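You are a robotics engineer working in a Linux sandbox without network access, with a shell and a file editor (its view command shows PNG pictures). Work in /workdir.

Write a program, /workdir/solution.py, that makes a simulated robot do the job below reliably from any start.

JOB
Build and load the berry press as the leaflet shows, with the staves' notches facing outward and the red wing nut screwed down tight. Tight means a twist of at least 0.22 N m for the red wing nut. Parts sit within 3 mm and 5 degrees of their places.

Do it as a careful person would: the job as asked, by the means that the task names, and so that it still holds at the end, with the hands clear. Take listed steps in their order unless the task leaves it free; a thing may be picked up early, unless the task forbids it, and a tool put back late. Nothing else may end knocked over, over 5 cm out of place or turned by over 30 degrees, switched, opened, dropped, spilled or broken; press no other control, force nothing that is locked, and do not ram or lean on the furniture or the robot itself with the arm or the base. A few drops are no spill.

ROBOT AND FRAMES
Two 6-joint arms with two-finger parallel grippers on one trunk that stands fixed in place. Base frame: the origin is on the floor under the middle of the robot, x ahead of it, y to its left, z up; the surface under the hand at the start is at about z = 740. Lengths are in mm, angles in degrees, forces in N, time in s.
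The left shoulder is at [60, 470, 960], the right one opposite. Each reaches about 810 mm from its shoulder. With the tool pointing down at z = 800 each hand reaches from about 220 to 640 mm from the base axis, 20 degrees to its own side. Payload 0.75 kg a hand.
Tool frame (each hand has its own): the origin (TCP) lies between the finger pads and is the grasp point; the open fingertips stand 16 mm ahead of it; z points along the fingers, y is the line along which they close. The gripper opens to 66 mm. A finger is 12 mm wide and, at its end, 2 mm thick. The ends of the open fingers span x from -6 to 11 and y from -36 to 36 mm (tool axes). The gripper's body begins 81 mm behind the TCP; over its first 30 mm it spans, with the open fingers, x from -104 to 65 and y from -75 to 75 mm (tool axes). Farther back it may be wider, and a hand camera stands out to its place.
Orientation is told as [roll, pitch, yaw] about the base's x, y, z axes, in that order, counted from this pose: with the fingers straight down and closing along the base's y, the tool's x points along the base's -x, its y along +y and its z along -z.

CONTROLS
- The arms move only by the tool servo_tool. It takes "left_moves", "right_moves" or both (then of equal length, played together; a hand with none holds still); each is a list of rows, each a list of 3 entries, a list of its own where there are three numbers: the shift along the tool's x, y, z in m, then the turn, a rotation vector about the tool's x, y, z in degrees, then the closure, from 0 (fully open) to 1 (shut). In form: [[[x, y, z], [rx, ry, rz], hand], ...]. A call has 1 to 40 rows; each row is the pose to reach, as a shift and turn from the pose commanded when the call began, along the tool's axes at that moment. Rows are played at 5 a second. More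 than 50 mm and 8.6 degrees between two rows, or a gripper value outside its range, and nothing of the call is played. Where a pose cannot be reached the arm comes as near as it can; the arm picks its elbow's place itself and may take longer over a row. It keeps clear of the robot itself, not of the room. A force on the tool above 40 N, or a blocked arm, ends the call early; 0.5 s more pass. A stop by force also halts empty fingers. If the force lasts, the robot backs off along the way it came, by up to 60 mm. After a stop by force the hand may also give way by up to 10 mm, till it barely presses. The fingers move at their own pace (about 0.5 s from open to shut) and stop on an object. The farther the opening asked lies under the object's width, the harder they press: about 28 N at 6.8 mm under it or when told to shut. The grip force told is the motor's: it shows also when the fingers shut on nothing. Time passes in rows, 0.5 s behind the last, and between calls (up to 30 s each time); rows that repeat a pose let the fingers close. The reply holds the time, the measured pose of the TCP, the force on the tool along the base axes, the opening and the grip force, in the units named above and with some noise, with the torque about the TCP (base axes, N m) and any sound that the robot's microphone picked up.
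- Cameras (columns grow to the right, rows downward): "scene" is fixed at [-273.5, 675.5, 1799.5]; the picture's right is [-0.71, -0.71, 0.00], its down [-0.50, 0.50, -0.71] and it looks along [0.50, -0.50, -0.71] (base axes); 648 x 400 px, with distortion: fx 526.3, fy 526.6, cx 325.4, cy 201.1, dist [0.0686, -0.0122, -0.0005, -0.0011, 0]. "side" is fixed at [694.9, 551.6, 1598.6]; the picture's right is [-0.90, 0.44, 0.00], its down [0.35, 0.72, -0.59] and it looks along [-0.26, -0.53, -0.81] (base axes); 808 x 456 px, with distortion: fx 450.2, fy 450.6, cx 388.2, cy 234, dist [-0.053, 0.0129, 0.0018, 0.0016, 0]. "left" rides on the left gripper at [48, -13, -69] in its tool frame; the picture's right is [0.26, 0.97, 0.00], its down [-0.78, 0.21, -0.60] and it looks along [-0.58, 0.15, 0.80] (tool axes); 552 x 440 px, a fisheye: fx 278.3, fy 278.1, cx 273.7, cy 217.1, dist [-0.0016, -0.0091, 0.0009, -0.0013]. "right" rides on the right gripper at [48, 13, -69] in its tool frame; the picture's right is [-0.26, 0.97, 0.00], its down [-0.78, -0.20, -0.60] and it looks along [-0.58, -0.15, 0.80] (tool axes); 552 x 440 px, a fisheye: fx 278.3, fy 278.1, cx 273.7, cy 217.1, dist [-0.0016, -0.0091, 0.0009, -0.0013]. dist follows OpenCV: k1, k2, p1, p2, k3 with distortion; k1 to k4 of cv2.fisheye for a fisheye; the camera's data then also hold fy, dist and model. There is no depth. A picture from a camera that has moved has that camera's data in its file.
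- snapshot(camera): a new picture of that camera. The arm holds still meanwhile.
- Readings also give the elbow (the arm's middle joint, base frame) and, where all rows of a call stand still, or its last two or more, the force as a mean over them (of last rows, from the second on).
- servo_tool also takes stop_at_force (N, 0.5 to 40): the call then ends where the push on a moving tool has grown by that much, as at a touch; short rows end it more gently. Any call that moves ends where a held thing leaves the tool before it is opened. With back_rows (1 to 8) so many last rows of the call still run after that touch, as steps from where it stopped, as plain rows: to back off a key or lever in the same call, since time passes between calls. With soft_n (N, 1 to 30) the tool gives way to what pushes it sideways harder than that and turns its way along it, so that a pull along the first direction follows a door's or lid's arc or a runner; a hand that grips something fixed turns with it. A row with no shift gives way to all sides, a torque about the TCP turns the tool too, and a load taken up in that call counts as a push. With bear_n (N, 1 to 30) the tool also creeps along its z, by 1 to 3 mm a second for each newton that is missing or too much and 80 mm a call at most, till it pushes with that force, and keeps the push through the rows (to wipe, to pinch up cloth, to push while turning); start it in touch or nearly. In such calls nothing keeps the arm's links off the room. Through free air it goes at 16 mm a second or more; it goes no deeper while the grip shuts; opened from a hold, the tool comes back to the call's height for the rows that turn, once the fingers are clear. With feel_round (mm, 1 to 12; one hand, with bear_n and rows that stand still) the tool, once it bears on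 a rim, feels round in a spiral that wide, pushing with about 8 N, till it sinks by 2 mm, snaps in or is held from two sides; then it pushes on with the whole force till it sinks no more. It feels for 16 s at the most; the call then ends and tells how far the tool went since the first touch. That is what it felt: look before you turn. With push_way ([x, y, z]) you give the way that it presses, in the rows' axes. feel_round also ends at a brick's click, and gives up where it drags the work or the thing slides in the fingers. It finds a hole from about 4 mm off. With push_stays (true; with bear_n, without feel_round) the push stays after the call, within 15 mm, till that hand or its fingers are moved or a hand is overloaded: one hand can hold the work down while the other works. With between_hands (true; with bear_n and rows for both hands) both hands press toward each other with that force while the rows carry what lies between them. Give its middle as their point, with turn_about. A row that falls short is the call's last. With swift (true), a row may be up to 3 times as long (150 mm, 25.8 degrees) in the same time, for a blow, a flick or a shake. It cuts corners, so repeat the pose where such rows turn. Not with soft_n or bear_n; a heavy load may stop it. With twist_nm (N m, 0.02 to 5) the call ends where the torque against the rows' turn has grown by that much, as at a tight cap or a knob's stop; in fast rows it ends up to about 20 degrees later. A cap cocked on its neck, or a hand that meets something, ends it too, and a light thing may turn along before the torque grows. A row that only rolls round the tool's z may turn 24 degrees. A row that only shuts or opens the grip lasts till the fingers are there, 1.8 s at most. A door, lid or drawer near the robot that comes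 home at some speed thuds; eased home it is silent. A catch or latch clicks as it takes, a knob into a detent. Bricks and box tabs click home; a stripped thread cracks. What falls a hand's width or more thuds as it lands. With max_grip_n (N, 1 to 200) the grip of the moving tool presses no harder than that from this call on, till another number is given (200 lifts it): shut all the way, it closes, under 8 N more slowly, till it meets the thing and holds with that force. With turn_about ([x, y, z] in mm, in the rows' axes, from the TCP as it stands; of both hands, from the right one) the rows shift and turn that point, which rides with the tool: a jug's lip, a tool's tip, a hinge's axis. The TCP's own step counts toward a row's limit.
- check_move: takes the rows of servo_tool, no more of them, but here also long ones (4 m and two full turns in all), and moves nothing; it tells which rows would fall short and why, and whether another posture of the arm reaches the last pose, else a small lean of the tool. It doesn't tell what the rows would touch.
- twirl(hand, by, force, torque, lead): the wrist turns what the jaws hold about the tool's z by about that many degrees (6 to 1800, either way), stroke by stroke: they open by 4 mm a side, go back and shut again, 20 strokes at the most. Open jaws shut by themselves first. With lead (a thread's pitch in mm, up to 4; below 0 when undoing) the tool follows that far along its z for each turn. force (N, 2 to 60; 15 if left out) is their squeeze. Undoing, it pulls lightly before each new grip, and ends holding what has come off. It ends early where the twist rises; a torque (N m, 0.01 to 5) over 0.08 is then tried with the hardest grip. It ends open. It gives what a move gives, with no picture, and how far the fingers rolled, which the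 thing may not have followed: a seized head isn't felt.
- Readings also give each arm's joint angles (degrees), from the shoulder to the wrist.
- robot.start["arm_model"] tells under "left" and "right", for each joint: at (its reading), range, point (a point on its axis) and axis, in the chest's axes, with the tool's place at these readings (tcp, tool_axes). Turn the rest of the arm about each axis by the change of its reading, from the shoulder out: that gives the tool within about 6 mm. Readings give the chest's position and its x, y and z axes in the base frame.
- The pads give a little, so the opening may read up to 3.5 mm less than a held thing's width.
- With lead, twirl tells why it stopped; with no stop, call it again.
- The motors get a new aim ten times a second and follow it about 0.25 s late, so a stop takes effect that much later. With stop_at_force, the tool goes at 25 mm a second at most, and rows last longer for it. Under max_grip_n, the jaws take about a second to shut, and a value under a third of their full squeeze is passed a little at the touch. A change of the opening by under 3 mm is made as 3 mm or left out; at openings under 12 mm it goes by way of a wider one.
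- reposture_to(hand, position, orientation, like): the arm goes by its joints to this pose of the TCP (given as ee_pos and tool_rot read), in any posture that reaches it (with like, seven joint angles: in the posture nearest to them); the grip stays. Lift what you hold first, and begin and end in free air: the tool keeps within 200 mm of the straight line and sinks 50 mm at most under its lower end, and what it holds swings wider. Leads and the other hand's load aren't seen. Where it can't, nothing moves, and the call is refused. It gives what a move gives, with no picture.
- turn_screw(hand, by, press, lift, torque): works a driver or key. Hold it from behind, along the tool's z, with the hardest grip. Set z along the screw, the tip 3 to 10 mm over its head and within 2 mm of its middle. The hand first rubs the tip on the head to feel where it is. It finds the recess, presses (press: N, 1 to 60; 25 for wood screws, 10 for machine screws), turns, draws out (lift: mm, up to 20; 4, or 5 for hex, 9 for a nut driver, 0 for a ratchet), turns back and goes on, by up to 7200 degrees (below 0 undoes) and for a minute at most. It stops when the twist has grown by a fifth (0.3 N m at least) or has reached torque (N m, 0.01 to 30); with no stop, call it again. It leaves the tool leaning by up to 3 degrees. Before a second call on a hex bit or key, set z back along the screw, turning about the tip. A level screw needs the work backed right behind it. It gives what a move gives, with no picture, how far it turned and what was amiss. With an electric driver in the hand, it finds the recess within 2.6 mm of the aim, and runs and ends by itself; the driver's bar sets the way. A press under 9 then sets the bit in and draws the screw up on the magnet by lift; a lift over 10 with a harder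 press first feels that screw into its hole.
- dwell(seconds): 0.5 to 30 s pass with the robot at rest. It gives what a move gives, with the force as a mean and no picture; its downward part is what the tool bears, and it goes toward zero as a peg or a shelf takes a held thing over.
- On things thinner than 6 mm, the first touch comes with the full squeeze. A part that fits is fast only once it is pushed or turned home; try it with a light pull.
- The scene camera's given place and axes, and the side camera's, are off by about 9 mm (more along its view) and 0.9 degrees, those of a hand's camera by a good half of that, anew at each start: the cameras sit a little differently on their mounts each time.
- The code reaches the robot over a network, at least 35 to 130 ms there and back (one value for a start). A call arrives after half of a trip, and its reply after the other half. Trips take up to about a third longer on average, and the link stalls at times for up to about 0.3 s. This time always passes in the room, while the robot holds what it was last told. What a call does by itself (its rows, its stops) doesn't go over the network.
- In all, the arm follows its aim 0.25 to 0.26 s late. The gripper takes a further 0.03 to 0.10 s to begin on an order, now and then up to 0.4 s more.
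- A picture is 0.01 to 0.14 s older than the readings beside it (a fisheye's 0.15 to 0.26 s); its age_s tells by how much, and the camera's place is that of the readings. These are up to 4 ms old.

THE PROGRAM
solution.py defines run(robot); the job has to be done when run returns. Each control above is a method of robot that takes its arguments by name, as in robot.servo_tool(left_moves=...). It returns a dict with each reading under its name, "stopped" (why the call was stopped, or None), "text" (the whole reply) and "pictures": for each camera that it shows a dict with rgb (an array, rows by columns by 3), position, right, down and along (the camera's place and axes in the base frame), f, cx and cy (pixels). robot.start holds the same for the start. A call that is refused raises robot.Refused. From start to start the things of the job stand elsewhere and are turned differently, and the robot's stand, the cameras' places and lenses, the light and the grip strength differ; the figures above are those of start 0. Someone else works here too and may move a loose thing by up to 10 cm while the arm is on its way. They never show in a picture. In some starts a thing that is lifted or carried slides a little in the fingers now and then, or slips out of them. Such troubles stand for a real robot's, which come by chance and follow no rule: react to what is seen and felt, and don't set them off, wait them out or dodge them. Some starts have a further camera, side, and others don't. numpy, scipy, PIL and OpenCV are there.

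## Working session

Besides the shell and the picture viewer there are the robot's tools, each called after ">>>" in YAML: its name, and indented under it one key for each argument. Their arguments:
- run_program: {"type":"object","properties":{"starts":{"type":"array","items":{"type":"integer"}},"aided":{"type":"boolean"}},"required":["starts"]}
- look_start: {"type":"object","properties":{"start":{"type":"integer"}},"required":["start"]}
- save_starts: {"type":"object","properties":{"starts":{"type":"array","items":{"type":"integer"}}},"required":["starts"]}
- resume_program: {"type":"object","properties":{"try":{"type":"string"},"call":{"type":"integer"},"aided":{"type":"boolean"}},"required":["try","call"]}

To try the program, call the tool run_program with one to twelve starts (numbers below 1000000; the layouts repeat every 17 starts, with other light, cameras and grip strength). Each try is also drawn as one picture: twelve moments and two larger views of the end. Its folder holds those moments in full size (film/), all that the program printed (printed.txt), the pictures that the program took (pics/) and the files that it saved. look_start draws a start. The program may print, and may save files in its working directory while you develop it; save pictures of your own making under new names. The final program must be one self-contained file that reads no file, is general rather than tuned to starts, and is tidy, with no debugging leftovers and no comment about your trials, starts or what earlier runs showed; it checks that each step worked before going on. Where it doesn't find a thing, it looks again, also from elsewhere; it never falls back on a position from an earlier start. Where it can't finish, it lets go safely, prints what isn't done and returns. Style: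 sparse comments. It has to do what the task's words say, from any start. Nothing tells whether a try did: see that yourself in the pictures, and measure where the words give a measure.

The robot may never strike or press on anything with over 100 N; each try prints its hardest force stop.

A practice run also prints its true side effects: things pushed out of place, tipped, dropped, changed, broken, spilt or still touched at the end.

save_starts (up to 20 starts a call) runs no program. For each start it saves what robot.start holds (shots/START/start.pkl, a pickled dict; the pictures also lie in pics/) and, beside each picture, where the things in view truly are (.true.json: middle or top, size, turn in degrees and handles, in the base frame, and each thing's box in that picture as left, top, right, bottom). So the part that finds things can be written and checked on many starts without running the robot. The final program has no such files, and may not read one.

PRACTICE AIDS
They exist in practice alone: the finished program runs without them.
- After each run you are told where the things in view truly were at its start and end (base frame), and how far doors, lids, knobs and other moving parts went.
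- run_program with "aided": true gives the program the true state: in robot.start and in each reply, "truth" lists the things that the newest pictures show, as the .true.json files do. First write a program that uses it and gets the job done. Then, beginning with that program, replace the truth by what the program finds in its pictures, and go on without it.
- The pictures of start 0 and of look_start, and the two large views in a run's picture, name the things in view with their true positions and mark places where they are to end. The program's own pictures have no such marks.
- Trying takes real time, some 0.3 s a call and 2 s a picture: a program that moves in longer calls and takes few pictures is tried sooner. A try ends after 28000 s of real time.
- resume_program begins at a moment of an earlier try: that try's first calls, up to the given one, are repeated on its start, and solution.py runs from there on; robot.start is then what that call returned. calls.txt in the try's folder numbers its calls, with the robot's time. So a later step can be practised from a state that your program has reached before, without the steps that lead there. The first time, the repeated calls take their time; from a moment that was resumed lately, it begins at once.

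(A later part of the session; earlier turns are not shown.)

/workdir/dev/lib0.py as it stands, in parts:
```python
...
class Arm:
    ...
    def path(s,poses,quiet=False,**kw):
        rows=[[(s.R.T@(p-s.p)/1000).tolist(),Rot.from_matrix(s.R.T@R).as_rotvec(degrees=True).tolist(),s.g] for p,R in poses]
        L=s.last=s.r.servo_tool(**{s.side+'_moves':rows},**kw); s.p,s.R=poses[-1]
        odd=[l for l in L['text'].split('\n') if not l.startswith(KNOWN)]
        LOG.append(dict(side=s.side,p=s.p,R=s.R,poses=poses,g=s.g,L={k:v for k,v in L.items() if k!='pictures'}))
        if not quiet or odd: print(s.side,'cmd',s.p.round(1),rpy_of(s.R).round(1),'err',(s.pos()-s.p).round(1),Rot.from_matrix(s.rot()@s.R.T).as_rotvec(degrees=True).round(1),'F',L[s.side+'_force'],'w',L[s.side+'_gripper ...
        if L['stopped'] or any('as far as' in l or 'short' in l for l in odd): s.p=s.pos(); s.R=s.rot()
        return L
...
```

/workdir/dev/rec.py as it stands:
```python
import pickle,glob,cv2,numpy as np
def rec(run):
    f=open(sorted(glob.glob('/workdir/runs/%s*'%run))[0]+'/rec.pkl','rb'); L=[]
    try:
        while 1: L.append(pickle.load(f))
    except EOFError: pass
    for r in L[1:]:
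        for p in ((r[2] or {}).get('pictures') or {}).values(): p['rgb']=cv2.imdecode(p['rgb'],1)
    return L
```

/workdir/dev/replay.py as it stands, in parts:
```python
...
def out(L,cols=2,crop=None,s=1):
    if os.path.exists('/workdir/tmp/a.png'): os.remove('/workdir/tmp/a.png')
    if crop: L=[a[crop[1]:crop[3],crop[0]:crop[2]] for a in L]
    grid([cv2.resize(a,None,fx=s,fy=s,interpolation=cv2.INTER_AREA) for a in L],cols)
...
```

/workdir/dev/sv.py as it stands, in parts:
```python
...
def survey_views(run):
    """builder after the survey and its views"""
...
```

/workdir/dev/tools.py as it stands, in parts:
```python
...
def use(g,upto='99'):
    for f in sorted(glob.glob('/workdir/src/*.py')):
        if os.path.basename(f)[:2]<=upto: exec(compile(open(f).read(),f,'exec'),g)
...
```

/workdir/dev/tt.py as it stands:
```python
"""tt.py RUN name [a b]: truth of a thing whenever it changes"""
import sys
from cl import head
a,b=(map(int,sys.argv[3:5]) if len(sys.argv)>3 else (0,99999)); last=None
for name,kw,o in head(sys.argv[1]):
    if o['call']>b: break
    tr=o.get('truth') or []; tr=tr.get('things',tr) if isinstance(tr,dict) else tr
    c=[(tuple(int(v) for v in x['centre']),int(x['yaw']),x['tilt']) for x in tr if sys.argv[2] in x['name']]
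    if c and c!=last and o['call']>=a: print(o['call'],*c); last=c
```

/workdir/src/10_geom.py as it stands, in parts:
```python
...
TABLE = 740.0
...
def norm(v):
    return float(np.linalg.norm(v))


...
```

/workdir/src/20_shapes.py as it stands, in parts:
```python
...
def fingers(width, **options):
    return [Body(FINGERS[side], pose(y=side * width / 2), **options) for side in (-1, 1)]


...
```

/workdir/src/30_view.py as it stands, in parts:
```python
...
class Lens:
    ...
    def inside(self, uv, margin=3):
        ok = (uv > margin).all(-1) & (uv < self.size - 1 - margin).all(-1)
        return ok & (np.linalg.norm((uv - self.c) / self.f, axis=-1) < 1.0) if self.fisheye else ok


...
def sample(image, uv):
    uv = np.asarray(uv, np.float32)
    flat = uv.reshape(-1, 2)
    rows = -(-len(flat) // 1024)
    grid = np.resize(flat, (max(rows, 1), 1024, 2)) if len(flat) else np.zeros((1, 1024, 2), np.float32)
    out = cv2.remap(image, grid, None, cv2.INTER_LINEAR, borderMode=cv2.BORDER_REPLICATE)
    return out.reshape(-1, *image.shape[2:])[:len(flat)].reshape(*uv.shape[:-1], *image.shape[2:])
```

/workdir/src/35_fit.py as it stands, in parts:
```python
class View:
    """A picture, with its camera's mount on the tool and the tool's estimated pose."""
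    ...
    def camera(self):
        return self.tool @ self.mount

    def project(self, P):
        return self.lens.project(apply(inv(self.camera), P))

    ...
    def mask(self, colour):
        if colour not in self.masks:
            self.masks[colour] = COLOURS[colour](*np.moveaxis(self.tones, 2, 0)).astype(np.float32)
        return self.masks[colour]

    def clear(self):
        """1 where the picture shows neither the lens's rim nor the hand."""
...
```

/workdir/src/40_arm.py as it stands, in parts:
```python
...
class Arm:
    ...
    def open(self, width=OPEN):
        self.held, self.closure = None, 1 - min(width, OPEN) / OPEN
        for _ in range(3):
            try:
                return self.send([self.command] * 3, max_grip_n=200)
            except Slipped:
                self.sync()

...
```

```bash
cd /workdir; W=170 ./lg 024_start40 | grep -v 'settled\|arrived' | head -24; W=170 ./lg 024_start40 'LOST|found stave|RECOVER|STOPPED|MARK|move|Not|gripped ' | sed -n 1,70p | cut -c1-110; cd dev; python3 tt.py 024_start40 'oak stave' 0 20 | head -30
```

```text
[17 20] left mount [-0.5 1.1 1.5 -0.5 -0.3 0.4] [np.float64(0.88), np.float64(0.88), np.float64(0.88)]
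[30 33] right mount [1.4 -5.8 2.7 0 -0.1 0.2] [np.float64(0.89), np.float64(0.89), np.float64(0.89)]
[30 33] base [428.4 47.7 740 0 0 -108.6] {'left': array([0 , -0.2, 0.5, 0.1, -3.2, -0.2]), 'right': array([0 , 0.1, 0.3, -1.6, -1.6, -0.6])} front 218.00
[30 33] found hoop [359.1 320.6 740 0 0 72.1] 0.83
[30 33] group rack [538.3 397.6 748 0 0 -94.1] 0.43
[30 33] group tray [307.1 -168.1 744 0 0 91.7] 0.56
[30 33] found wing nut [266.9 -445.8 740 0 0 14.4] 0.97
[30 33] found plate [623.4 -347.1 740 0 0 0] 0.77
[30 33] found block [501.6 -127.7 740 0 0 49.6] 1.09
[30 33] found block [599.6 -201.5 740 0 0 12.3] 0.99
[30 33] found half board [501.1 -264 740 0 0 -177.1] 0.95
[30 33] found half board [301.4 -340.6 740 0 0 77.2] 0.71
[30 33] MARK survey real 120
[30 33] base at [428.4 47.7 740 0 0 -108.6] awkward 105.60 shift left [-51.3 47.6 0]
[38 68] rim [1.9 -0.4 3.7 -0.4 -0.4 -1.5]
[39 69] drag [-2.6 2.7 0 -2.5 -2.4 -0.8] [-12 10.9 -13.5] 6.70 [19.5 -23.6 -5.9]
[40 71] drag [-14.6 13.4 0.3 -3.1 -2.9 -0.5] [-14.7 13.7 -16.2] 6.70 [20.8 -23.5 -4]
[41 73] drag [-28.2 26.3 0.3 -3.4 -2.9 -0.3] [-15.8 14.5 -16.9] 6.70 [19.9 -21.4 -0.3]
[42 75] drag [-40.7 37.6 0.5 -3.9 -3.2 -0.2] [-17.9 16.7 -17.6] 6.70 [20.9 -22.7 0]
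[43 78] drag [-51.3 47.4 1 -4.1 -3.3 0] [-17.9 17 -18.3] 6.80 [18.2 -22 0.5]
[48 86] place base 0.77 False [0.1 0.4 0 0 0 1.3]
[48 86] base at [377.2 95.5 740 0 0 -107.3] awkward 4.90 shift None None
[48 86] MARK draw_base real 169
[48 86] plan pulp bag 0 cost 6.5 48 [188, 180]
[30 33] MARK survey real 120
[48 86] MARK draw_base real 169
[48 86] move right 39 lean 24 [272.1 -169.1 744] [405.4 86.7 790] True
[55 103] gripped 35.70 34.70 32.80 [0.7 0.8 1 0 0.1 0.2]
[81 141] move right 166 lean 24 [342.1 -167.1 744] [349 104.2 790] True
[88 152] gripped 35.30 33.62 32.60 [0 0.6 1.1 0.2 0 0.2]
[103 175] move left 172 lean 12 [347.4 100.9 790] [349 104.2 790] True
[109 190] gripped 33.80 33.62 32.80 [1.2 -0.5 -0.6 -0.1 -0.1 0]
[123 205] MARK pulp bag real 303
[123 205] move left 9 lean 0 [502.1 311.9 748] [414.7 45.2 790] True
[128 215] gripped 7.20 8.60 32.90 [0.7 -0.7 -0.1 0 -0.3 -0.2]
[146 240] move left 0 lean 0 [514.6 487.5 748] [437.1 76.8 790] True
[149 247] LOST stave [514.6 487.5 748]
[151 250] found stave [556.5 266.2 748 0 0 87.8] 0.68
[151 250] move left 0 lean 0 [574.4 483.2 748] [437.1 76.8 790] True
[153 255] LOST stave [574.4 483.2 748]
[157 261] found stave [442.4 -55.3 748 0 0 99] 0.35
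[157 261] move left 0 lean 0 [511.5 443.6 748] [437.1 76.8 790] True
[163 272] gripped 7.20 8.60 32.80 [-0.9 -0.1 1.1 0.1 0.5 0]
[178 297] move left 9 lean 0 [505.2 355.8 748] [378 32.8 790] True
[186 310] gripped 7.40 8.60 33.00 [0.5 -0.7 -0.9 0 0.3 -0.2]
[204 335] move left 0 lean 0 [571.3 439.3 748] [436.6 115.6 790] True
[211 348] gripped 7.40 8.60 33.40 [0.9 -0.3 0.2 -0.2 0 0]
[224 369] move left 9 lean 0 [508.3 399.7 748] [341 44.3 790] True
[231 381] gripped 7.20 8.60 33.00 [1.4 -0.3 -0.1 0.1 -0.3 0]
[243 402] move left 0 lean 0 [568.2 395.4 748] [413.4 146.6 790] True
[250 415] gripped 7.20 8.60 33.40 [-0.2 -0.3 0.4 -0.2 -0.1 -0.1]
[265 436] move left 9 lean 0 [556.5 266.2 748] [317.8 75.4 790] True
[273 449] gripped 7.20 8.60 32.70 [0.5 -0.7 0.1 0.1 0 0.1]
[291 474] move left 0 lean 0 [565 351.6 748] [376.4 158.2 790] True
[297 487] gripped 7.20 8.60 32.80 [0 0.3 -0.4 0 -0.3 0.1]
[309 504] move left 9 lean 0 [561.9 307.7 748] [317.3 114.1 790] True
[317 519] gripped 7.20 8.60 33.00 [0.6 0 0.9 0.1 -0.2 0.2]
[330 537] move right 6 lean 35 [442.4 -55.3 748] [339.7 145.7 790] True
[333 546] LOST stave [442.4 -55.3 748]
[337 551] found stave [403.8 211 748 0 0 -3.5] 0.22
[337 551] move left 0 lean 0 [403.8 211 748] [339.7 145.7 790] True
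[341 559] LOST stave [403.8 211 748]
[345 564] found stave [478.9 84.5 748 0 0 -78.2] 0.28
[345 564] move left 18 lean 0 [478.9 84.5 748] [297.8 -20 740] False
[347 568] LOST stave [478.9 84.5 748]
[349 570] found stave [425.3 27.1 748 0 0 -143.7] 0.23
[349 570] move left 36 lean 0 [425.3 27.1 748] [277.8 0 740] False
[363 590] gripped 28.30 29 32.80 [-3.8 -2.8 3.6 2.9 -3.8 0.1]
[372 606] move left 0 lean 0 [277.8 0 740] [339.7 145.7 790] True
[374 610] LOST stave [277.8 0 740]
[376 612] found stave [473.6 118 748 0 0 -91.9] 0.28
[376 612] move left 4 lean 24 [473.6 118 748] [339.7 145.7 790] True
[379 617] LOST stave [473.6 118 748]
[385 624] found stave [448.2 37.1 748 0 0 -114.1] 0.29
1 ((501, 445, 795), -94, 0) ((498, 401, 795), -94, 0) ((496, 358, 795), -94, 0) ((493, 314, 795), -94, 0) ((490, 270, 795), -94, 0) ((561, 442, 795), -94, 0) ((558, 398, 795), -94, 0) ((555, 354, 795), -94, 0) ((553, 310, 795), -94, 0) ((550, 266, 795), -94, 0)
```

```bash
cd /workdir; cat dev/replay.py dev/ov.py dev/tt.py dev/sv.py; cd dev; python3 ov.py 024_start39 3 0.45 578 580 583
```

```text
"""state(run,call) -> builder at that checkpoint, whose arms' picture() gives the recorded one"""
from tools import *
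from rec import rec as _rec
import functools,time
use(globals()); exec(open('/workdir/dev/harness.py').read())
def log(*a): print(*['%.2f'%x if isinstance(x,(float,np.floating)) else x for x in a])
SHOWN=[]
def overlay(view,bodies,s=2,label=''):
    B=list(bodies.values()) if isinstance(bodies,dict) else bodies; th=solids(view,B); G=[]
    for b in B:
        for sh,at in b.parts if b.seen else ():
            t=Trace(view,sh,b.placed(view)@at,th); G+=[(t.uv[t.rim],(0,255,255) if b.held else (0,0,255)),(t.uv[~t.rim],(255,255,0) if b.held else (255,0,255))]
    return draw(view.pic['rgb'],G,s=s,label=label)
def show(view,bodies): SHOWN.append((view,bodies))
def out(L,cols=2,crop=None,s=1):
    if os.path.exists('/workdir/tmp/a.png'): os.remove('/workdir/tmp/a.png')
    if crop: L=[a[crop[1]:crop[3],crop[0]:crop[2]] for a in L]
    grid([cv2.resize(a,None,fx=s,fy=s,interpolation=cv2.INTER_AREA) for a in L],cols)
@functools.lru_cache(3)
def calls(run): return {r[2]['call']:r for r in _rec(run)[1:] if r[2]}
class Fake(_Rec):
    start=pickle.load(open('/workdir/shots/0/start.pkl','rb'))
    def __init__(s,run,call): s.run,s.call=run,call
    def snapshot(s,camera): return calls(s.run)[s.call][2]
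def state(run,call):
    global RESUME
    RESUME=sorted(glob.glob('/workdir/runs/%s*'%run))[0]+'/ck/%d.pkl'%call
    b=revive(Builder(Fake(run,call)))
    try: b.arm=b.arms[calls(run)[call][1]['camera']]
    except KeyError: pass
    return b
"""ov.py RUN cols scale name... [CROP=l,t,r,b env, in 2x px]"""
import sys,glob,os,cv2
from tools import grid
d=sorted(glob.glob('/workdir/runs/%s*'%sys.argv[1]))[0]; s=float(sys.argv[3]); L=[]
crop=[int(x) for x in os.environ.get('CROP','100,200,1004,880').split(',')]
for n in sys.argv[4:]:
    for f in sorted(glob.glob(f'{d}/ov/{int(n):03d}_*'))[-1:]:
        a=cv2.imread(f)[crop[1]:crop[3],crop[0]:crop[2]]; a=cv2.resize(a,None,fx=s,fy=s,interpolation=cv2.INTER_AREA); cv2.putText(a,n,(4,14),0,.5,(0,255,255)); L.append(a)
if os.path.exists('/workdir/tmp/a.png'): os.remove('/workdir/tmp/a.png')
grid(L,int(sys.argv[2]))
"""tt.py RUN name [a b]: truth of a thing whenever it changes"""
import sys
from cl import head
a,b=(map(int,sys.argv[3:5]) if len(sys.argv)>3 else (0,99999)); last=None
for name,kw,o in head(sys.argv[1]):
    if o['call']>b: break
    tr=o.get('truth') or []; tr=tr.get('things',tr) if isinstance(tr,dict) else tr
    c=[(tuple(int(v) for v in x['centre']),int(x['yaw']),x['tilt']) for x in tr if sys.argv[2] in x['name']]
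    if c and c!=last and o['call']>=a: print(o['call'],*c); last=c
from replay import *
import replay
def survey_views(run):
    """builder after the survey and its views"""
    d=sorted(glob.glob('/workdir/runs/%s*'%run))[0]; last=[int(l[1:].split()[0]) for l in open(d+'/log.txt') if 'MARK survey' in l][0]
    b=state(run,last); V=[]; q={}
    for c in range(1,last+1):
        name,kw,o=calls(run)[c]
        if name=='snapshot': V.append(b.arms[kw['camera']].view(o['pictures'][kw['camera']],q[kw['camera']],66))
        else:
            for s,a in b.arms.items(): a.note(o); q[s]=a.q
    calls.cache_clear(); return b,V
if __name__=='__main__':
    L=[]
    for run in sys.argv[1:]:
        b,V=survey_views(run)
        for i,v in enumerate(V):
            f=spot(v,BOARD)
            if f: print(run,i,v.side,[(x.T[:2,3].round().tolist(),round(yaw_of(x.T)),round(x.score,2),round(x.merit,2)) for x in f[:4]])
        for i in (6,7):
            v=V[i]; L+=[draw(v.pic['rgb'],[],s=1,label=run+' %d'%i),cv2.cvtColor((v.mask('beech')[::-1,::-1]*255).astype(np.uint8),cv2.COLOR_GRAY2BGR)]
    out(L,4,s=.5)
```

View /workdir/tmp/a.png

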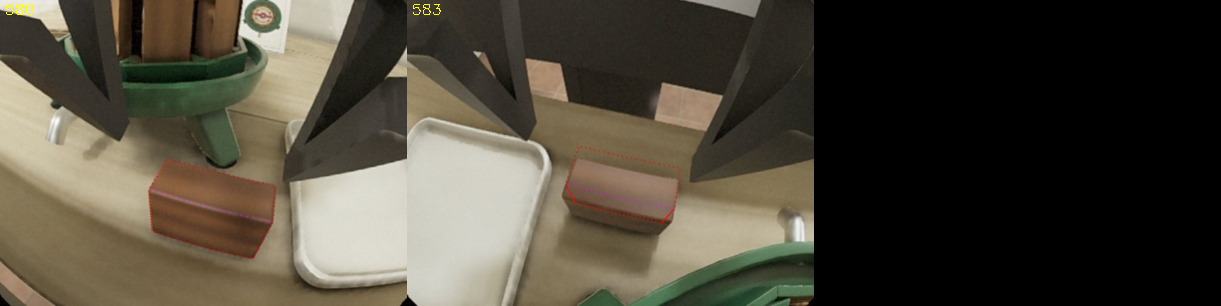

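```bash
cd /workdir; W=150 ./lg 024_start42 'MARK|LOST|RECOVER|found|STOPPED|move|Not|Trace|plan b|plan h|SOUND|seated (half|block|hoop)' | sed -n '/MARK stave/,$p' | tail -50
```

```text
[402 632] MARK stave real 755
[402 632] plan hoop 0 cost 1.3 49 [50]
[402 632] move left 25 lean 0 [413.7 392 740] [442.5 157.2 867.6] True
[423 667] seated hoop score 0.61 [-1.2 0.4 -2.7 1.2 0.2] TRUE [-1.5 -1.4 -0.6] yaw -0.5 tilt 0 base [-1.1 -3.6]
[423 667] MARK hoop real 795
[423 667] plan half board 0 cost 6.2 10 [88, 86]
[423 667] move right 45 lean 0 [366.1 -311.7 740] [312.5 0 740] False
[439 695] plan half board 0 cost 2.1 10 [116, 86]
[439 695] move left 28 lean 12 [312.5 0 740] [470 158.9 852] True
[447 714] STOPPED stopped in row 5 (left hand): the held thing left the tool; the commanded pose is now the measured one
[447 714] RECOVER half board held dropped [349.7 14.7 908.1] 0.00
[451 720] LOST half board [342.4 14.9 740]
[453 723] found half board [335.1 2.4 740 0 0 -81.7] 0.90
[453 723] plan half board 0 cost 2.1 10 [86, 118]
[453 723] move left 28 lean 12 [335.1 2.4 740] [470 158.9 852] True
[463 740] STOPPED stopped in row 5 (left hand): the held thing left the tool; the commanded pose is now the measured one
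[463 740] RECOVER half board held dropped [358.7 14.6 914.3] 0.00
[467 747] LOST half board [351.5 13.3 740]
[469 750] found half board [362.5 10.1 740 0 0 -75] 0.87
[469 750] plan half board 0 cost 4.4 10 [86, 100]
[469 750] move left 83 lean 12 [362.5 10.1 740] [470 158.9 852] True
[568 879] seated half board score 0.61 [-0.5 1.6 0 0 2.3] TRUE [0.3 1.1 0] yaw 1.5 tilt 0 base [-1.1 -3.6]
[568 879] plan half board 1 cost 6.5 25 [86]
[568 879] move right 81 lean 0 [530.2 -413.8 740] [312.5 0 740] False
[585 914] plan half board 1 cost 2.5 25 [122]
[585 914] move left 28 lean 12 [312.5 0 740] [415.1 155.5 852] True
[622 970] seated half board score 0.80 [0.2 -0.5 0 0 -0.4] 
[622 970] MARK half board real 1248
[622 970] plan block 0 cost 9.4 8 [10, 0]
[622 970] move right 14 lean 35 [602.6 -70.1 740] [283.9 -20 740] False
[651 1024] plan block 0 cost 1.8 8 [55, 0]
[651 1024] move left 0 lean 0 [283.9 -20 740] [444 133.3 865.7] True
[678 1069] seated block score 0.61 [0.3 -0.5 0 0 -1.3] TRUE [1.5 -2 0.3] yaw -1.5 tilt 0 base [-1.1 -3.6]
[678 1069] plan block 1 cost inf 9 [0]
```

```bash
cd /workdir; W=150 ./lg 024_start43 'MARK|LOST|RECOVER|found|STOPPED|move|Not|Trace|plan b|plan h|SOUND|seated (half|block|hoop)|sunk' | sed -n '/MARK stave/,$p' | head -60
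```

```text
[475 741] MARK stave real 892
[475 741] plan hoop 0 cost 1.4 49 [41]
[475 741] move left 25 lean 0 [365 363.1 740] [427.3 150.8 867.6] True
[483 756] STOPPED stopped in row 6 (left hand): the held thing left the tool; the commanded pose is now the measured one
[483 756] RECOVER hoop held dropped [379.8 423.8 913.9] 0.00
[487 763] LOST hoop [385.9 344.7 740]
[489 765] found hoop [371 368.4 740 0 0 93.7] 0.82
[489 765] plan hoop 0 cost 1.3 49 [42]
[489 765] move left 25 lean 0 [371 368.4 740] [427.3 150.8 867.6] True
[502 786] sunk to 8 [-0.3 0.7 -8.9 0.4 0 0.2] [-0.4 -0.5 0.5]
[503 787] sunk to 5 [-0.1 0.4 -4.9 0.3 0.1 0.2] [0.7 -0.3 1.1]
[508 793] seated hoop score 0.55 [0.2 -1.7 -2.3 1.5 -1.2] TRUE [0.7 -2.5 -0.6] yaw 0.3 tilt 0 base [-11.8 2.2]
[508 793] MARK hoop real 945
[508 793] plan half board 1 cost 6.2 12 [81, 75]
[508 793] move right 54 lean 0 [393.3 -326.3 740] [245 20 740] False
[525 822] sunk to -2 [0.6 0.5 -0.7 -0.2 0 0.2] [0.7 2.9 3.8]
[528 826] SOUND ['heard: thud, thud']
[529 828] plan half board 1 cost 2.1 12 [108, 76]
[529 828] move left 28 lean 12 [245 20 740] [454.7 153.6 852] True
[532 837] LOST half board [245 20 740]
```

```bash
cd /workdir; W=150 ./lg 024_start43 | sed -n '/^\[508 /,/^\[532 /p' | cut -c1-130; W=150 ./lg 024_start43 'front'; cd dev; python3 tt.py 024_start43 'half board' 508 535; python3 ov.py 024_start43 3 0.45 511 522 532;  cd ..; W=150 ./lg 024_start42 'found|front' | head -12
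```

```text
[508 793] PLACED hoop score 0.55 [0.2 -1.7 -2.3 1.5 -1.2]
[508 793] seated hoop score 0.55 [0.2 -1.7 -2.3 1.5 -1.2] TRUE [0.7 -2.5 -0.6] yaw 0.3 tilt 0 base [-11.8 2.2]
[508 793] MARK hoop real 945
[508 793] plan half board 1 cost 6.2 12 [81, 75]
[508 793] move right 54 lean 0 [393.3 -326.3 740] [245 20 740] False
[509 797] arrived [-1 -1.2 4.9 0.2 -1.2 -0.3]
[510 800] arrived [0.7 -0.7 0.7 -0.1 -0.2 0.1]
[511 800] sight half board score 0.60 merit 0.25 [2.3 -1.1 0 0 0 0.4] [0.8 1.8 -0.7 -0.1 0.2 -0.1]
[516 806] settled [0.6 0.5 -1.2 0.5 -0.2 0]
[517 808] settled [0.2 0 0.2 0 0.1 0.1]
[518 810] gripped 14.50 15 24.70 [0 -0.1 -0.4 0 -0.2 -0.1]
[520 816] arrived [-4.3 0.7 -0.7 0.1 0.2 0.2]
[521 816] grip 0.67 [0 0.1 -1.2 0.4 -1.3 -0.4]
[521 816] aim press 0.00 [0 0 0 0 0 0] [4 4 3 0.6 0.6 0.6]
[524 820] settled [1 1.7 0.3 0.3 -0.2 0.1]
[525 822] sunk to -2 [0.6 0.5 -0.7 -0.2 0 0.2] [0.7 2.9 3.8]
[528 826] SOUND ['heard: thud, thud']
[529 828] plan half board 1 cost 2.1 12 [108, 76]
[529 828] move left 28 lean 12 [245 20 740] [454.7 153.6 852] True
[530 833] arrived [-1.4 0.4 4.9 -0.5 -0.8 0.3]
[531 837] arrived [-2 2.8 -2.4 0.3 0.4 -0.5]
[532 837] sight half board score 0.14 merit 0.00 [2.2 -0.3 0 0 0 3.5] [0.8 0.6 0 0 0 0]
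[30 34] base [463.4 119.9 740 0 0 97] {'left': array([-0.2, -0.1, 0.1, 0.3, -2.8, -0.9]), 'right': array([-1.1, -0.5, 0.9, 2.1, -2.2, -0.7])} front 21
[64 97] base [464.6 119.4 740 0 0 96.9] {'left': array([-0.1, -0.2, 0.4, 0.3, -3.1, -0.7]), 'right': array([-1.3, -0.6, 1.2, 2.2, -2.4, -0.8])} front 
508 ((286, -304, 760), -91, 0)
[30 36] base [466.8 139.6 740 0 0 -86.9] {'left': array([1.7, -0.2, 0.6, -1.2, 0.9, -2.2]), 'right': array([0.5, -0.1, -0.1, -0.1, -2.1, -0.9])} front
[30 36] found hoop [413.7 392 740 0 0 94.5] 0.85
[30 36] found wing nut [641.9 -302.9 740 0 0 5.4] 0.93
[30 36] found plate [593.4 -187.4 740 0 0 0] 0.71
[30 36] found block [602.6 -70.1 740 0 0 89.7] 1.11
[30 36] found block [662.3 63.9 740 0 0 39.3] 0.90
[30 36] found half board [366.1 -311.7 740 0 0 -91.8] 0.98
[30 36] found half board [530.2 -413.8 740 0 0 100.7] 0.82
[453 723] found half board [335.1 2.4 740 0 0 -81.7] 0.90
[469 750] found half board [362.5 10.1 740 0 0 -75] 0.87
```

View /workdir/tmp/a.png

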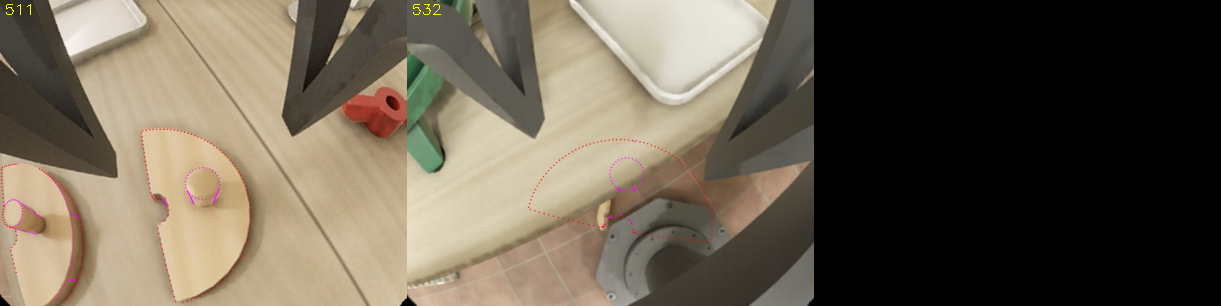

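```bash
cd /workdir/dev; cat > fp.py <<'E'
from sv import *
L=[]
for run in sys.argv[1:]:
    b,V=survey_views(run)
    P = np.stack(np.meshgrid(np.arange(120, 900, 3.0), np.arange(-800, 800, 3.0), TABLE), -1)[:, :, 0]
    acc=np.zeros((*P.shape[:2],3)); W=np.zeros(P.shape[:2]); wood=W.copy(); seen=W.copy()
    for v in V:
        uv=v.project(P); d=np.linalg.norm(P - v.camera[:3, 3], axis=2)
        s=sample(v.clear(), uv) * v.lens.inside(uv)*(d<750); w=s/d**6*1e15
        acc+=w[...,None]*sample(v.pic['rgb'].astype(np.float32),uv); W+=w; wood+=s*sample(v.mask('table'),uv); seen+=s
    a=(acc/(W[...,None]+1e-9)).astype(np.uint8)[:,:,::-1].copy()
    k=int((b.front-120)/3); a[::4,k]=(0,0,255)
    a=np.ascontiguousarray(a.transpose(1,0,2)[::-1,::-1]); cv2.putText(a,'%s %.0f'%(run[-2:],b.front),(4,14),0,.5,(0,255,255)); L.append(a)
out(L,3,s=.85)
E
python3 fp.py 024_start{34,35,36,37,38,39,40,42,43}
```

```text
(no output)
```

View /workdir/tmp/a.png

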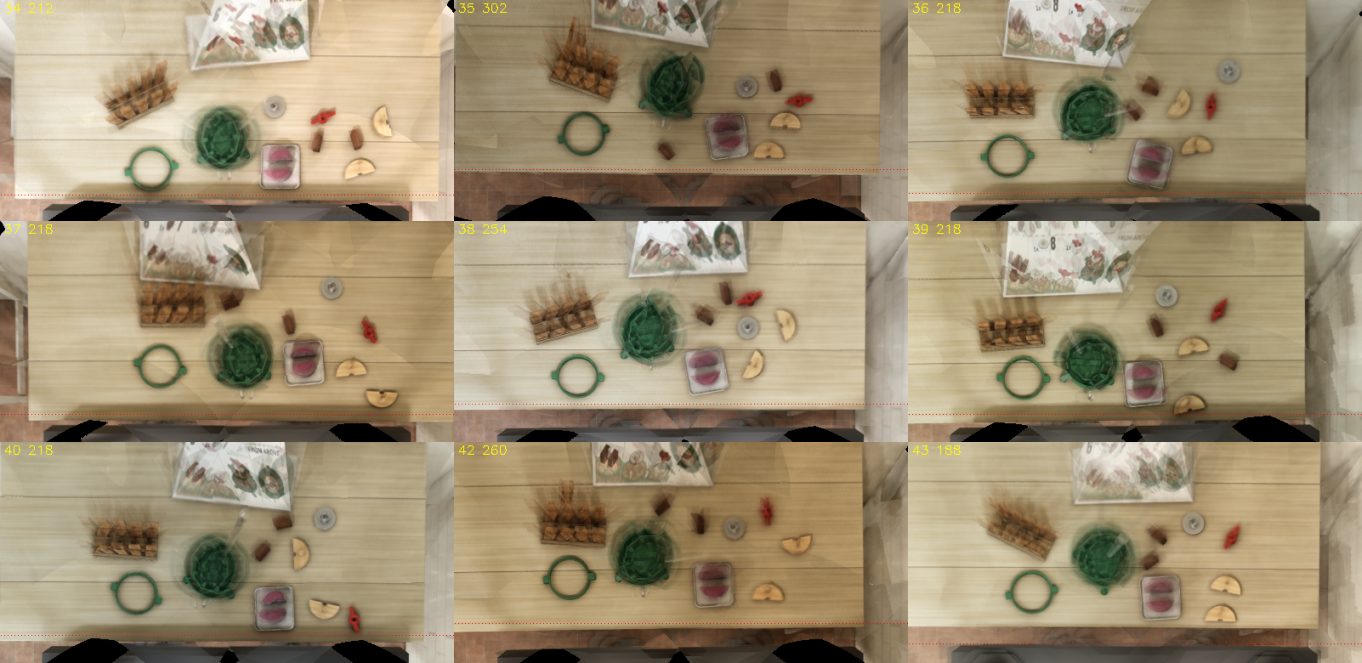

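```bash
cd /workdir/dev; ls ../runs | grep -E '^02' | tr '\n' ' '; cat > mkviews.py <<'E'
from sv import *
for d in sorted(glob.glob('/workdir/runs/02[1-9]_*')):
    run=os.path.basename(d); f='/workdir/tmp/sv_%s.pkl'%run
    if os.path.exists(f): continue
    try: b,V=survey_views(run)
    except Exception as e: print(run,'fail',repr(e)[:80]); continue
    pickle.dump(dict(base=b.base,front=b.front,things=[(t.kind.name,t.T) for t in b.things],views=[(v.side,v.pic,v.tool,v.mount,b.arms[v.side].white) for v in V]),open(f,'wb'))
E
python3 mkviews.py; ls ../tmp/sv_* | wc -l
```

```text
020_start7 021_start17 021_start19 021_start20 021_start25 021_start27 021_start33 022_start17 022_start19 022_start20 022_start25 022_start27 022_start33 023_start17 023_start25 023_start27 024_start34 024_start35 024_start36 024_start37 024_start38 024_start39 024_start40 024_start41 024_start42 024_start43 023_start17 fail IndexError('list index out of range')
023_start25 fail IndexError('list index out of range')
023_start27 fail IndexError('list index out of range')
22
```

```bash
cd /workdir/dev; cat > svl.py <<'E'
from replay import *
def load(f):
    d=pickle.load(open(f,'rb')); V=[]
    for side,pic,tool,mount,white in d['views']:
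        v=View(pic,tool,mount,white,fingers(66,held=True,seen=0)); v.side=side; V.append(v)
    return d,V
FILES=[f for f in sorted(glob.glob('/workdir/tmp/sv_*.pkl')) if '021_' not in f]
E
cat > fp2.py <<'E'
from svl import *
import matplotlib; matplotlib.use('Agg'); import matplotlib.pyplot as plt
fig,ax=plt.subplots(4,4,figsize=(14,8))
for f,a in zip(FILES,ax.flat):
    d,V=load(f); xs=np.arange(150,400,3.0)
    P=np.stack(np.meshgrid(xs,np.arange(-560,560,8.0),TABLE),-1)[:,:,0]; S=[]
    for v in V:
        uv=v.project(P); ok=(sample(v.clear(),uv)*v.lens.inside(uv)>.99)&(np.linalg.norm(P-v.camera[:3,3],axis=2)<520)
        S.append(np.where(ok[...,None],sample(v.tones,uv),np.nan))
    S=np.vstack(S); step=np.linalg.norm((S[:,4:]-S[:,:-4])*[1,2,2],axis=2)
    a.plot(xs,np.nanmedian(S,0)); a.plot(xs[2:-2],np.nanmedian(step,0),'k'); a.axvline(d['front']-20); a.set_title(f[-15:-4],fontsize=8); a.set_ylim(-1,1)
plt.tight_layout(); plt.savefig('/workdir/tmp/a.png',dpi=80)
E
python3 fp2.py 2>&1 | grep -v Warn | tail -3
```

```text
    import matplotlib; matplotlib.use('Agg'); import matplotlib.pyplot as plt
    ^^^^^^^^^^^^^^^^^
ModuleNotFoundError: No module named 'matplotlib'
```

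View /workdir/tmp/a.png

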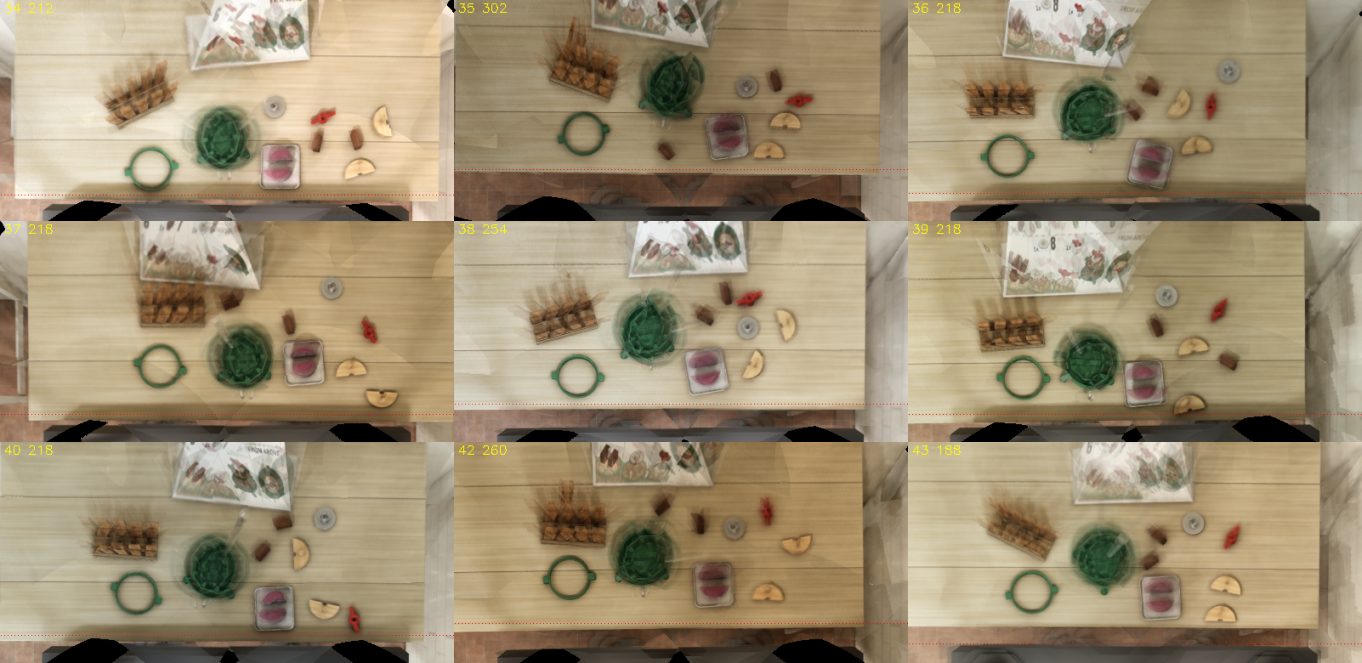

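```bash
cd /workdir/dev; cat > fp2.py <<'E'
from svl import *
import warnings; warnings.simplefilter('ignore')
for f in FILES:
    d,V=load(f); xs=np.arange(150,400,3.0)
    P=np.stack(np.meshgrid(xs,np.arange(-560,560,8.0),TABLE),-1)[:,:,0]; S=[]
    for v in V:
        uv=v.project(P); ok=(sample(v.clear(),uv)*v.lens.inside(uv)>.99)&(np.linalg.norm(P-v.camera[:3,3],axis=2)<520)
        S.append(np.where(ok[...,None],sample(v.tones,uv),np.nan))
    S=np.vstack(S); step=np.nanmedian(np.linalg.norm((S[:,4:]-S[:,:-4])*[.5,2,2],axis=2),0)
    print(f[-11:-4],'%3.0f'%(d['front']-20),' '.join('%2.0f'%(100*s) for s in step[:64:2]))
print(' '*11,' '.join('%2.0f'%(x%100) for x in xs[2:-2][:64:2]))
E
python3 fp2.py 2>&1
```

```text
start17 192  4  5 20 36 28 26 36 14  7  3  6  4  5  4  8 28 29 13  5  3  3  4  5  6  6  6  5  5  5  5  7  5
start19 198  4  7  7 18 39 29 31 35 17  7  4  4  4  6  4  8 21 19 10  6  4  5  4  8  5  7  6  4  4  4  6  5
start20 192  6 16 14 36 25 33 35 13  7  5  4  4  4  4 10 29 28 12  3  3  2  4  4  6  5  7  5  6  6  5  6  5
start25 240  8 10 27 28 14  7  6  8  8  8  6  6 15 36 46 22 14  5  3  3  3  3  4  4  4  5  4  3  4  6  7  6
start27 234  4 15 24 32  9  8  5  6  5  6  5  4  8 37 38 13 10  2  4  3  2  3  5  3  4  4  3  3  4  4  6  6
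start33 180  9 13 27 31 19 12  9 10  7  6  7  6  7  8 11 17 24 17  5  5  6  8  5  5  6  8  9  7  5  6  9 13
start34 192  4  6 26 24 33 18 36 23  7  5  5  5  5  4  6 22 29 18  8  3  3  3  6  6  6  6  6  4  6  5  7  7
start35 282  8 21 29 35 13  8  7  7  8  8  6  8  8  8  7  6  5  8  7  8 22 48 42  9  6  4  4  5  4  5  7  5
start36 198  4  6  8 26 34 29 29 34 21  7  4  4  4  5  4  7 19 20 11  7  4  5  5  7  5  6  6  4  4  3  5  5
start37 198  4  5 27 23 39 23 36 31 10  5  4  4  4  4  4 19 30 21  9  3  3  3  5  6  5  8  7  5  7  6  7  6
start38 234 13 10 38 24  9  7  8  7  8  6  6  6 31 48 27 15  5  3  4  3  2  7  4  5  4  3  3  4  3  5  5  5
start39 198  5  6 14 31 36 16 38 33  8  5  4  4  5  6  6 23 27 19  9  6  4  7  6  9  7  7  4  6  4  5  6  6
start40 198  5  5 21 37 38 13 40 34  8  5  4  4  4  3  6 14 26 18  7  3  3  4  5  5  7  5  6  4  4  5  6  5
start41 174  5  6 22 28 27 16  9  9  6  6  5  5  5  8  8 14 21 24 14  5  5  6  6  6  6  6  7  7  5  5  6  6
start42 240  9  8 25 36 14  8  6  7  7  8  8  7 13 33 47 25 17  5  4  3  3  4  5  4  4  5  4  4  4  5  8  7
start43 168  3  4 15 25 34 24  9  7  7  6  7  6  5 12 36 38 19 15  6  4  4  3  4  5  5  6  4  5  5  3  5  5
            56 62 68 74 80 86 92 98  4 10 16 22 28 34 40 46 52 58 64 70 76 82 88 94  0  6 12 18 24 30 36 42
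```

```bash
cd /workdir/dev; sed -i 's/\[.5,2,2\]/[0,3,3]/' fp2.py; python3 fp2.py 2>&1
```

```text
start17 192  5  7 21 27 22 35 49 16  8  3  7  5  6  5 10 37 39 18  6  4  4  5  6  8  8  8  7  6  6  6 10  6
start19 198  5 10  9 20 25 26 42 49 17  7  4  6  5  7  5  9 27 24 12  8  5  7  5 11  7  9  7  5  5  6  8  7
start20 192  8 22 20 27 23 43 49 14  8  6  6  6  5  6 12 36 36 16  4  4  3  6  5  8  6  9  6  7  7  7  7  6
start25 240 11 15 26 22 14  9  7  9  9  9  7  8 18 43 45 24 18  6  5  4  4  5  5  6  5  6  5  4  5  7  9  8
start27 234  5 19 22 20 10 11  6  7  5  7  6  5 10 42 42 17 13  3  5  4  3  4  7  4  6  5  4  4  4  5  8  8
start33 180 13 18 34 38 22 11  9  9  7  8  8  7  9  9 12 18 27 19  7  6  7 10  6  6  7  9 10  9  7  7 10 12
start34 192  5  9 31 24 28 21 49 30  7  6  6  6  6  6  7 28 38 24 10  4  4  4  7  8  8  7  8  5  7  6  9  8
start35 282 12 24 34 21 16  8  8  9  9  9  7  9 10 10  8  7  7 10  8 10 29 55 44 11  8  6  6  7  4  6  9  6
start36 198  5  9 11 22 27 31 37 49 23  7  5  6  5  6  5  8 23 25 13  8  5  6  6  9  7  8  7  5  5  4  7  7
start37 198  6  7 32 22 32 30 49 42  9  5  6  6  4  4  5 22 36 25 12  3  4  4  7  7  7 10  8  5  8  7  8  7
start38 234 16 13 29 17  9  8  9  7  8  7  6  7 38 51 26 20  7  4  5  4  3  9  5  7  5  4  4  5  4  7  7  7
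start39 198  7  8 19 27 31 21 51 45  8  5  6  5  5  6  7 28 35 22 10  7  4  8  7 12  8 10  6  8  5  7  8  7
start40 198  7  6 29 31 29 14 50 45  7  4  4  5  4  4  7 17 32 22  9  4  4  5  7  7  9  7  8  5  5  5  7  5
start41 174  6  8 29 37 35 13  5  9  6  5  5  5  5  9  8 16 26 28 17  6  6  7  7  7  6  8  8  8  5  6  5  7
start42 240 12 10 25 30 13  8  7  8  7  9 10  9 16 43 46 25 20  6  6  4  5  5  7  6  5  7  6  5  5  6 11  9
start43 168  4  4 17 19 25 27 10  8  8  7  8  7  6 15 45 42 22 19  7  6  6  4  5  7  6  8  5  6  6  4  6  7
            56 62 68 74 80 86 92 98  4 10 16 22 28 34 40 46 52 58 64 70 76 82 88 94  0  6 12 18 24 30 36 42
```

```bash
cd /workdir/dev; cat > fp2.py <<'E'
from svl import *
import warnings; warnings.simplefilter('ignore')
for f in FILES:
    d,V=load(f); xs=np.arange(150,400,1.5)
    P=np.stack(np.meshgrid(xs,np.arange(-560,560,8.0),TABLE),-1)[:,:,0]; S=[]
    for v in V:
        uv=v.project(P); ok=(sample(v.clear(),uv)*v.lens.inside(uv)>.99)&(np.linalg.norm(P-v.camera[:3,3],axis=2)<480)
        t=cv2.blur(sample(v.tones,uv),(1,5)); s=np.linalg.norm((t[:,3:]-t[:,:-3])*[.5,3,3],axis=2)
        S.append(np.where(ok[:,3:]&ok[:,:-3],maximum_filter1d(s,7,axis=1),np.nan))
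    step=np.nanmedian(np.vstack(S),0)
    print(f[-11:-4],'%3.0f'%(d['front']-20),' '.join('%2.0f'%(100*s) for s in step[:128:4]))
print(' '*11,' '.join('%2.0f'%(x%100) for x in (xs+2.25)[:128:4]))
E
python3 fp2.py 2>&1
```

```text
start17 192  2  3 20 18 34 29 45 42  8  8  6  7  8  8  8 22 23 18 11  6  5  5  7  7  7  8  9  9  7  7  8  8
start19 198  3  5  6 13 23 38 34 48 40 10  7  7  7  7  8  8 16 18 16  8  8  8  7  8  9  9  8  8  7  5  8  8
start20 192  6  6 30 22 35 27 41 38  8  6  7  6  6  6  7 23 24 18 10  4  4  4  5  6  7  9 10  9  9  9  8  7
start25 240  5 17 22 37 26 15  6  7 10  9  8  5  9 30 44 39 16 12  7  5  5  5  6  6  6  5  5  5  6  6  7 10
start27 234  4  5 22 30 27 14 11  6  8 13 12  4  4 31 41 34 10  8  5  4  3  3  5  5  5  5  4  5  4  4  4  7
start33 180  7  9 29 36 37 14 10  9  8  8  7  7  7  8 11 13 18 18 16  6  7  8  8  9 10 10 11  8  7  7 11 16
start34 192  3  6  6 31 29 29 38 39 16  8  7  7  7  8  7 16 21 20 12  7  5  5  6  6  7  7  8  8  7  8  7  7
start35 282  8 14 26 36 25 15  6  7  8 10  7 13 12 15  7  6  5  6  7  8 24 47 62 27 11  9  8  7  7  7  8  8
start36 198  3  4  7 23 32 35 32 42 38 12  7  6  6  6  6  7 15 18 16  9  7  7  6  7  8  8  8  7  7  5  7  7
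start37 198  3  5  5 32 33 33 39 41 24  8  6  7  6  6  6 12 21 20 15  8  4  4  5  7  8  9 11 11  9 10  9  8
start38 234  4 30 29 35 16 11  6  8 10 11  5  5 15 47 49 12 11  6  5  5  4  6  6  5  6  5  5  6  5  6  6  7
start39 198  3  5  6 19 38 34 44 46 32  7  7  7  6  6  7 19 22 20 14  8  7  8  7 10 11 10  9  8  8  7  8  9
start40 198  3  4  6 21 37 33 39 44 34  7  6  6  6  6  7 10 19 19 14  6  5  5  6  8  9  9  9  8  7  6  6  7
start41 174  3  4 16 27 33 30 11  9  8  7  6  6  5  7  9 11 15 18 19 13  5  6  7  7  7  7  8  8  7  6  7 11
start42 240  7 25 12 41 33 17  9  7 10 12 10  9 10 28 49 49 17 13  8  7  5  6  7  8  7  6  6  6  8  7  7 11
start43 168  2  4  4 21 31 32 23  9  7 12 11  8  5  6 33 44 35 13 12  8  7  6  5  7  7  8  5  7  8  6  6  7
            52 58 64 70 76 82 88 94  0  6 12 18 24 30 36 42 48 54 60 66 72 78 84 90 96  2  8 14 20 26 32 38
```

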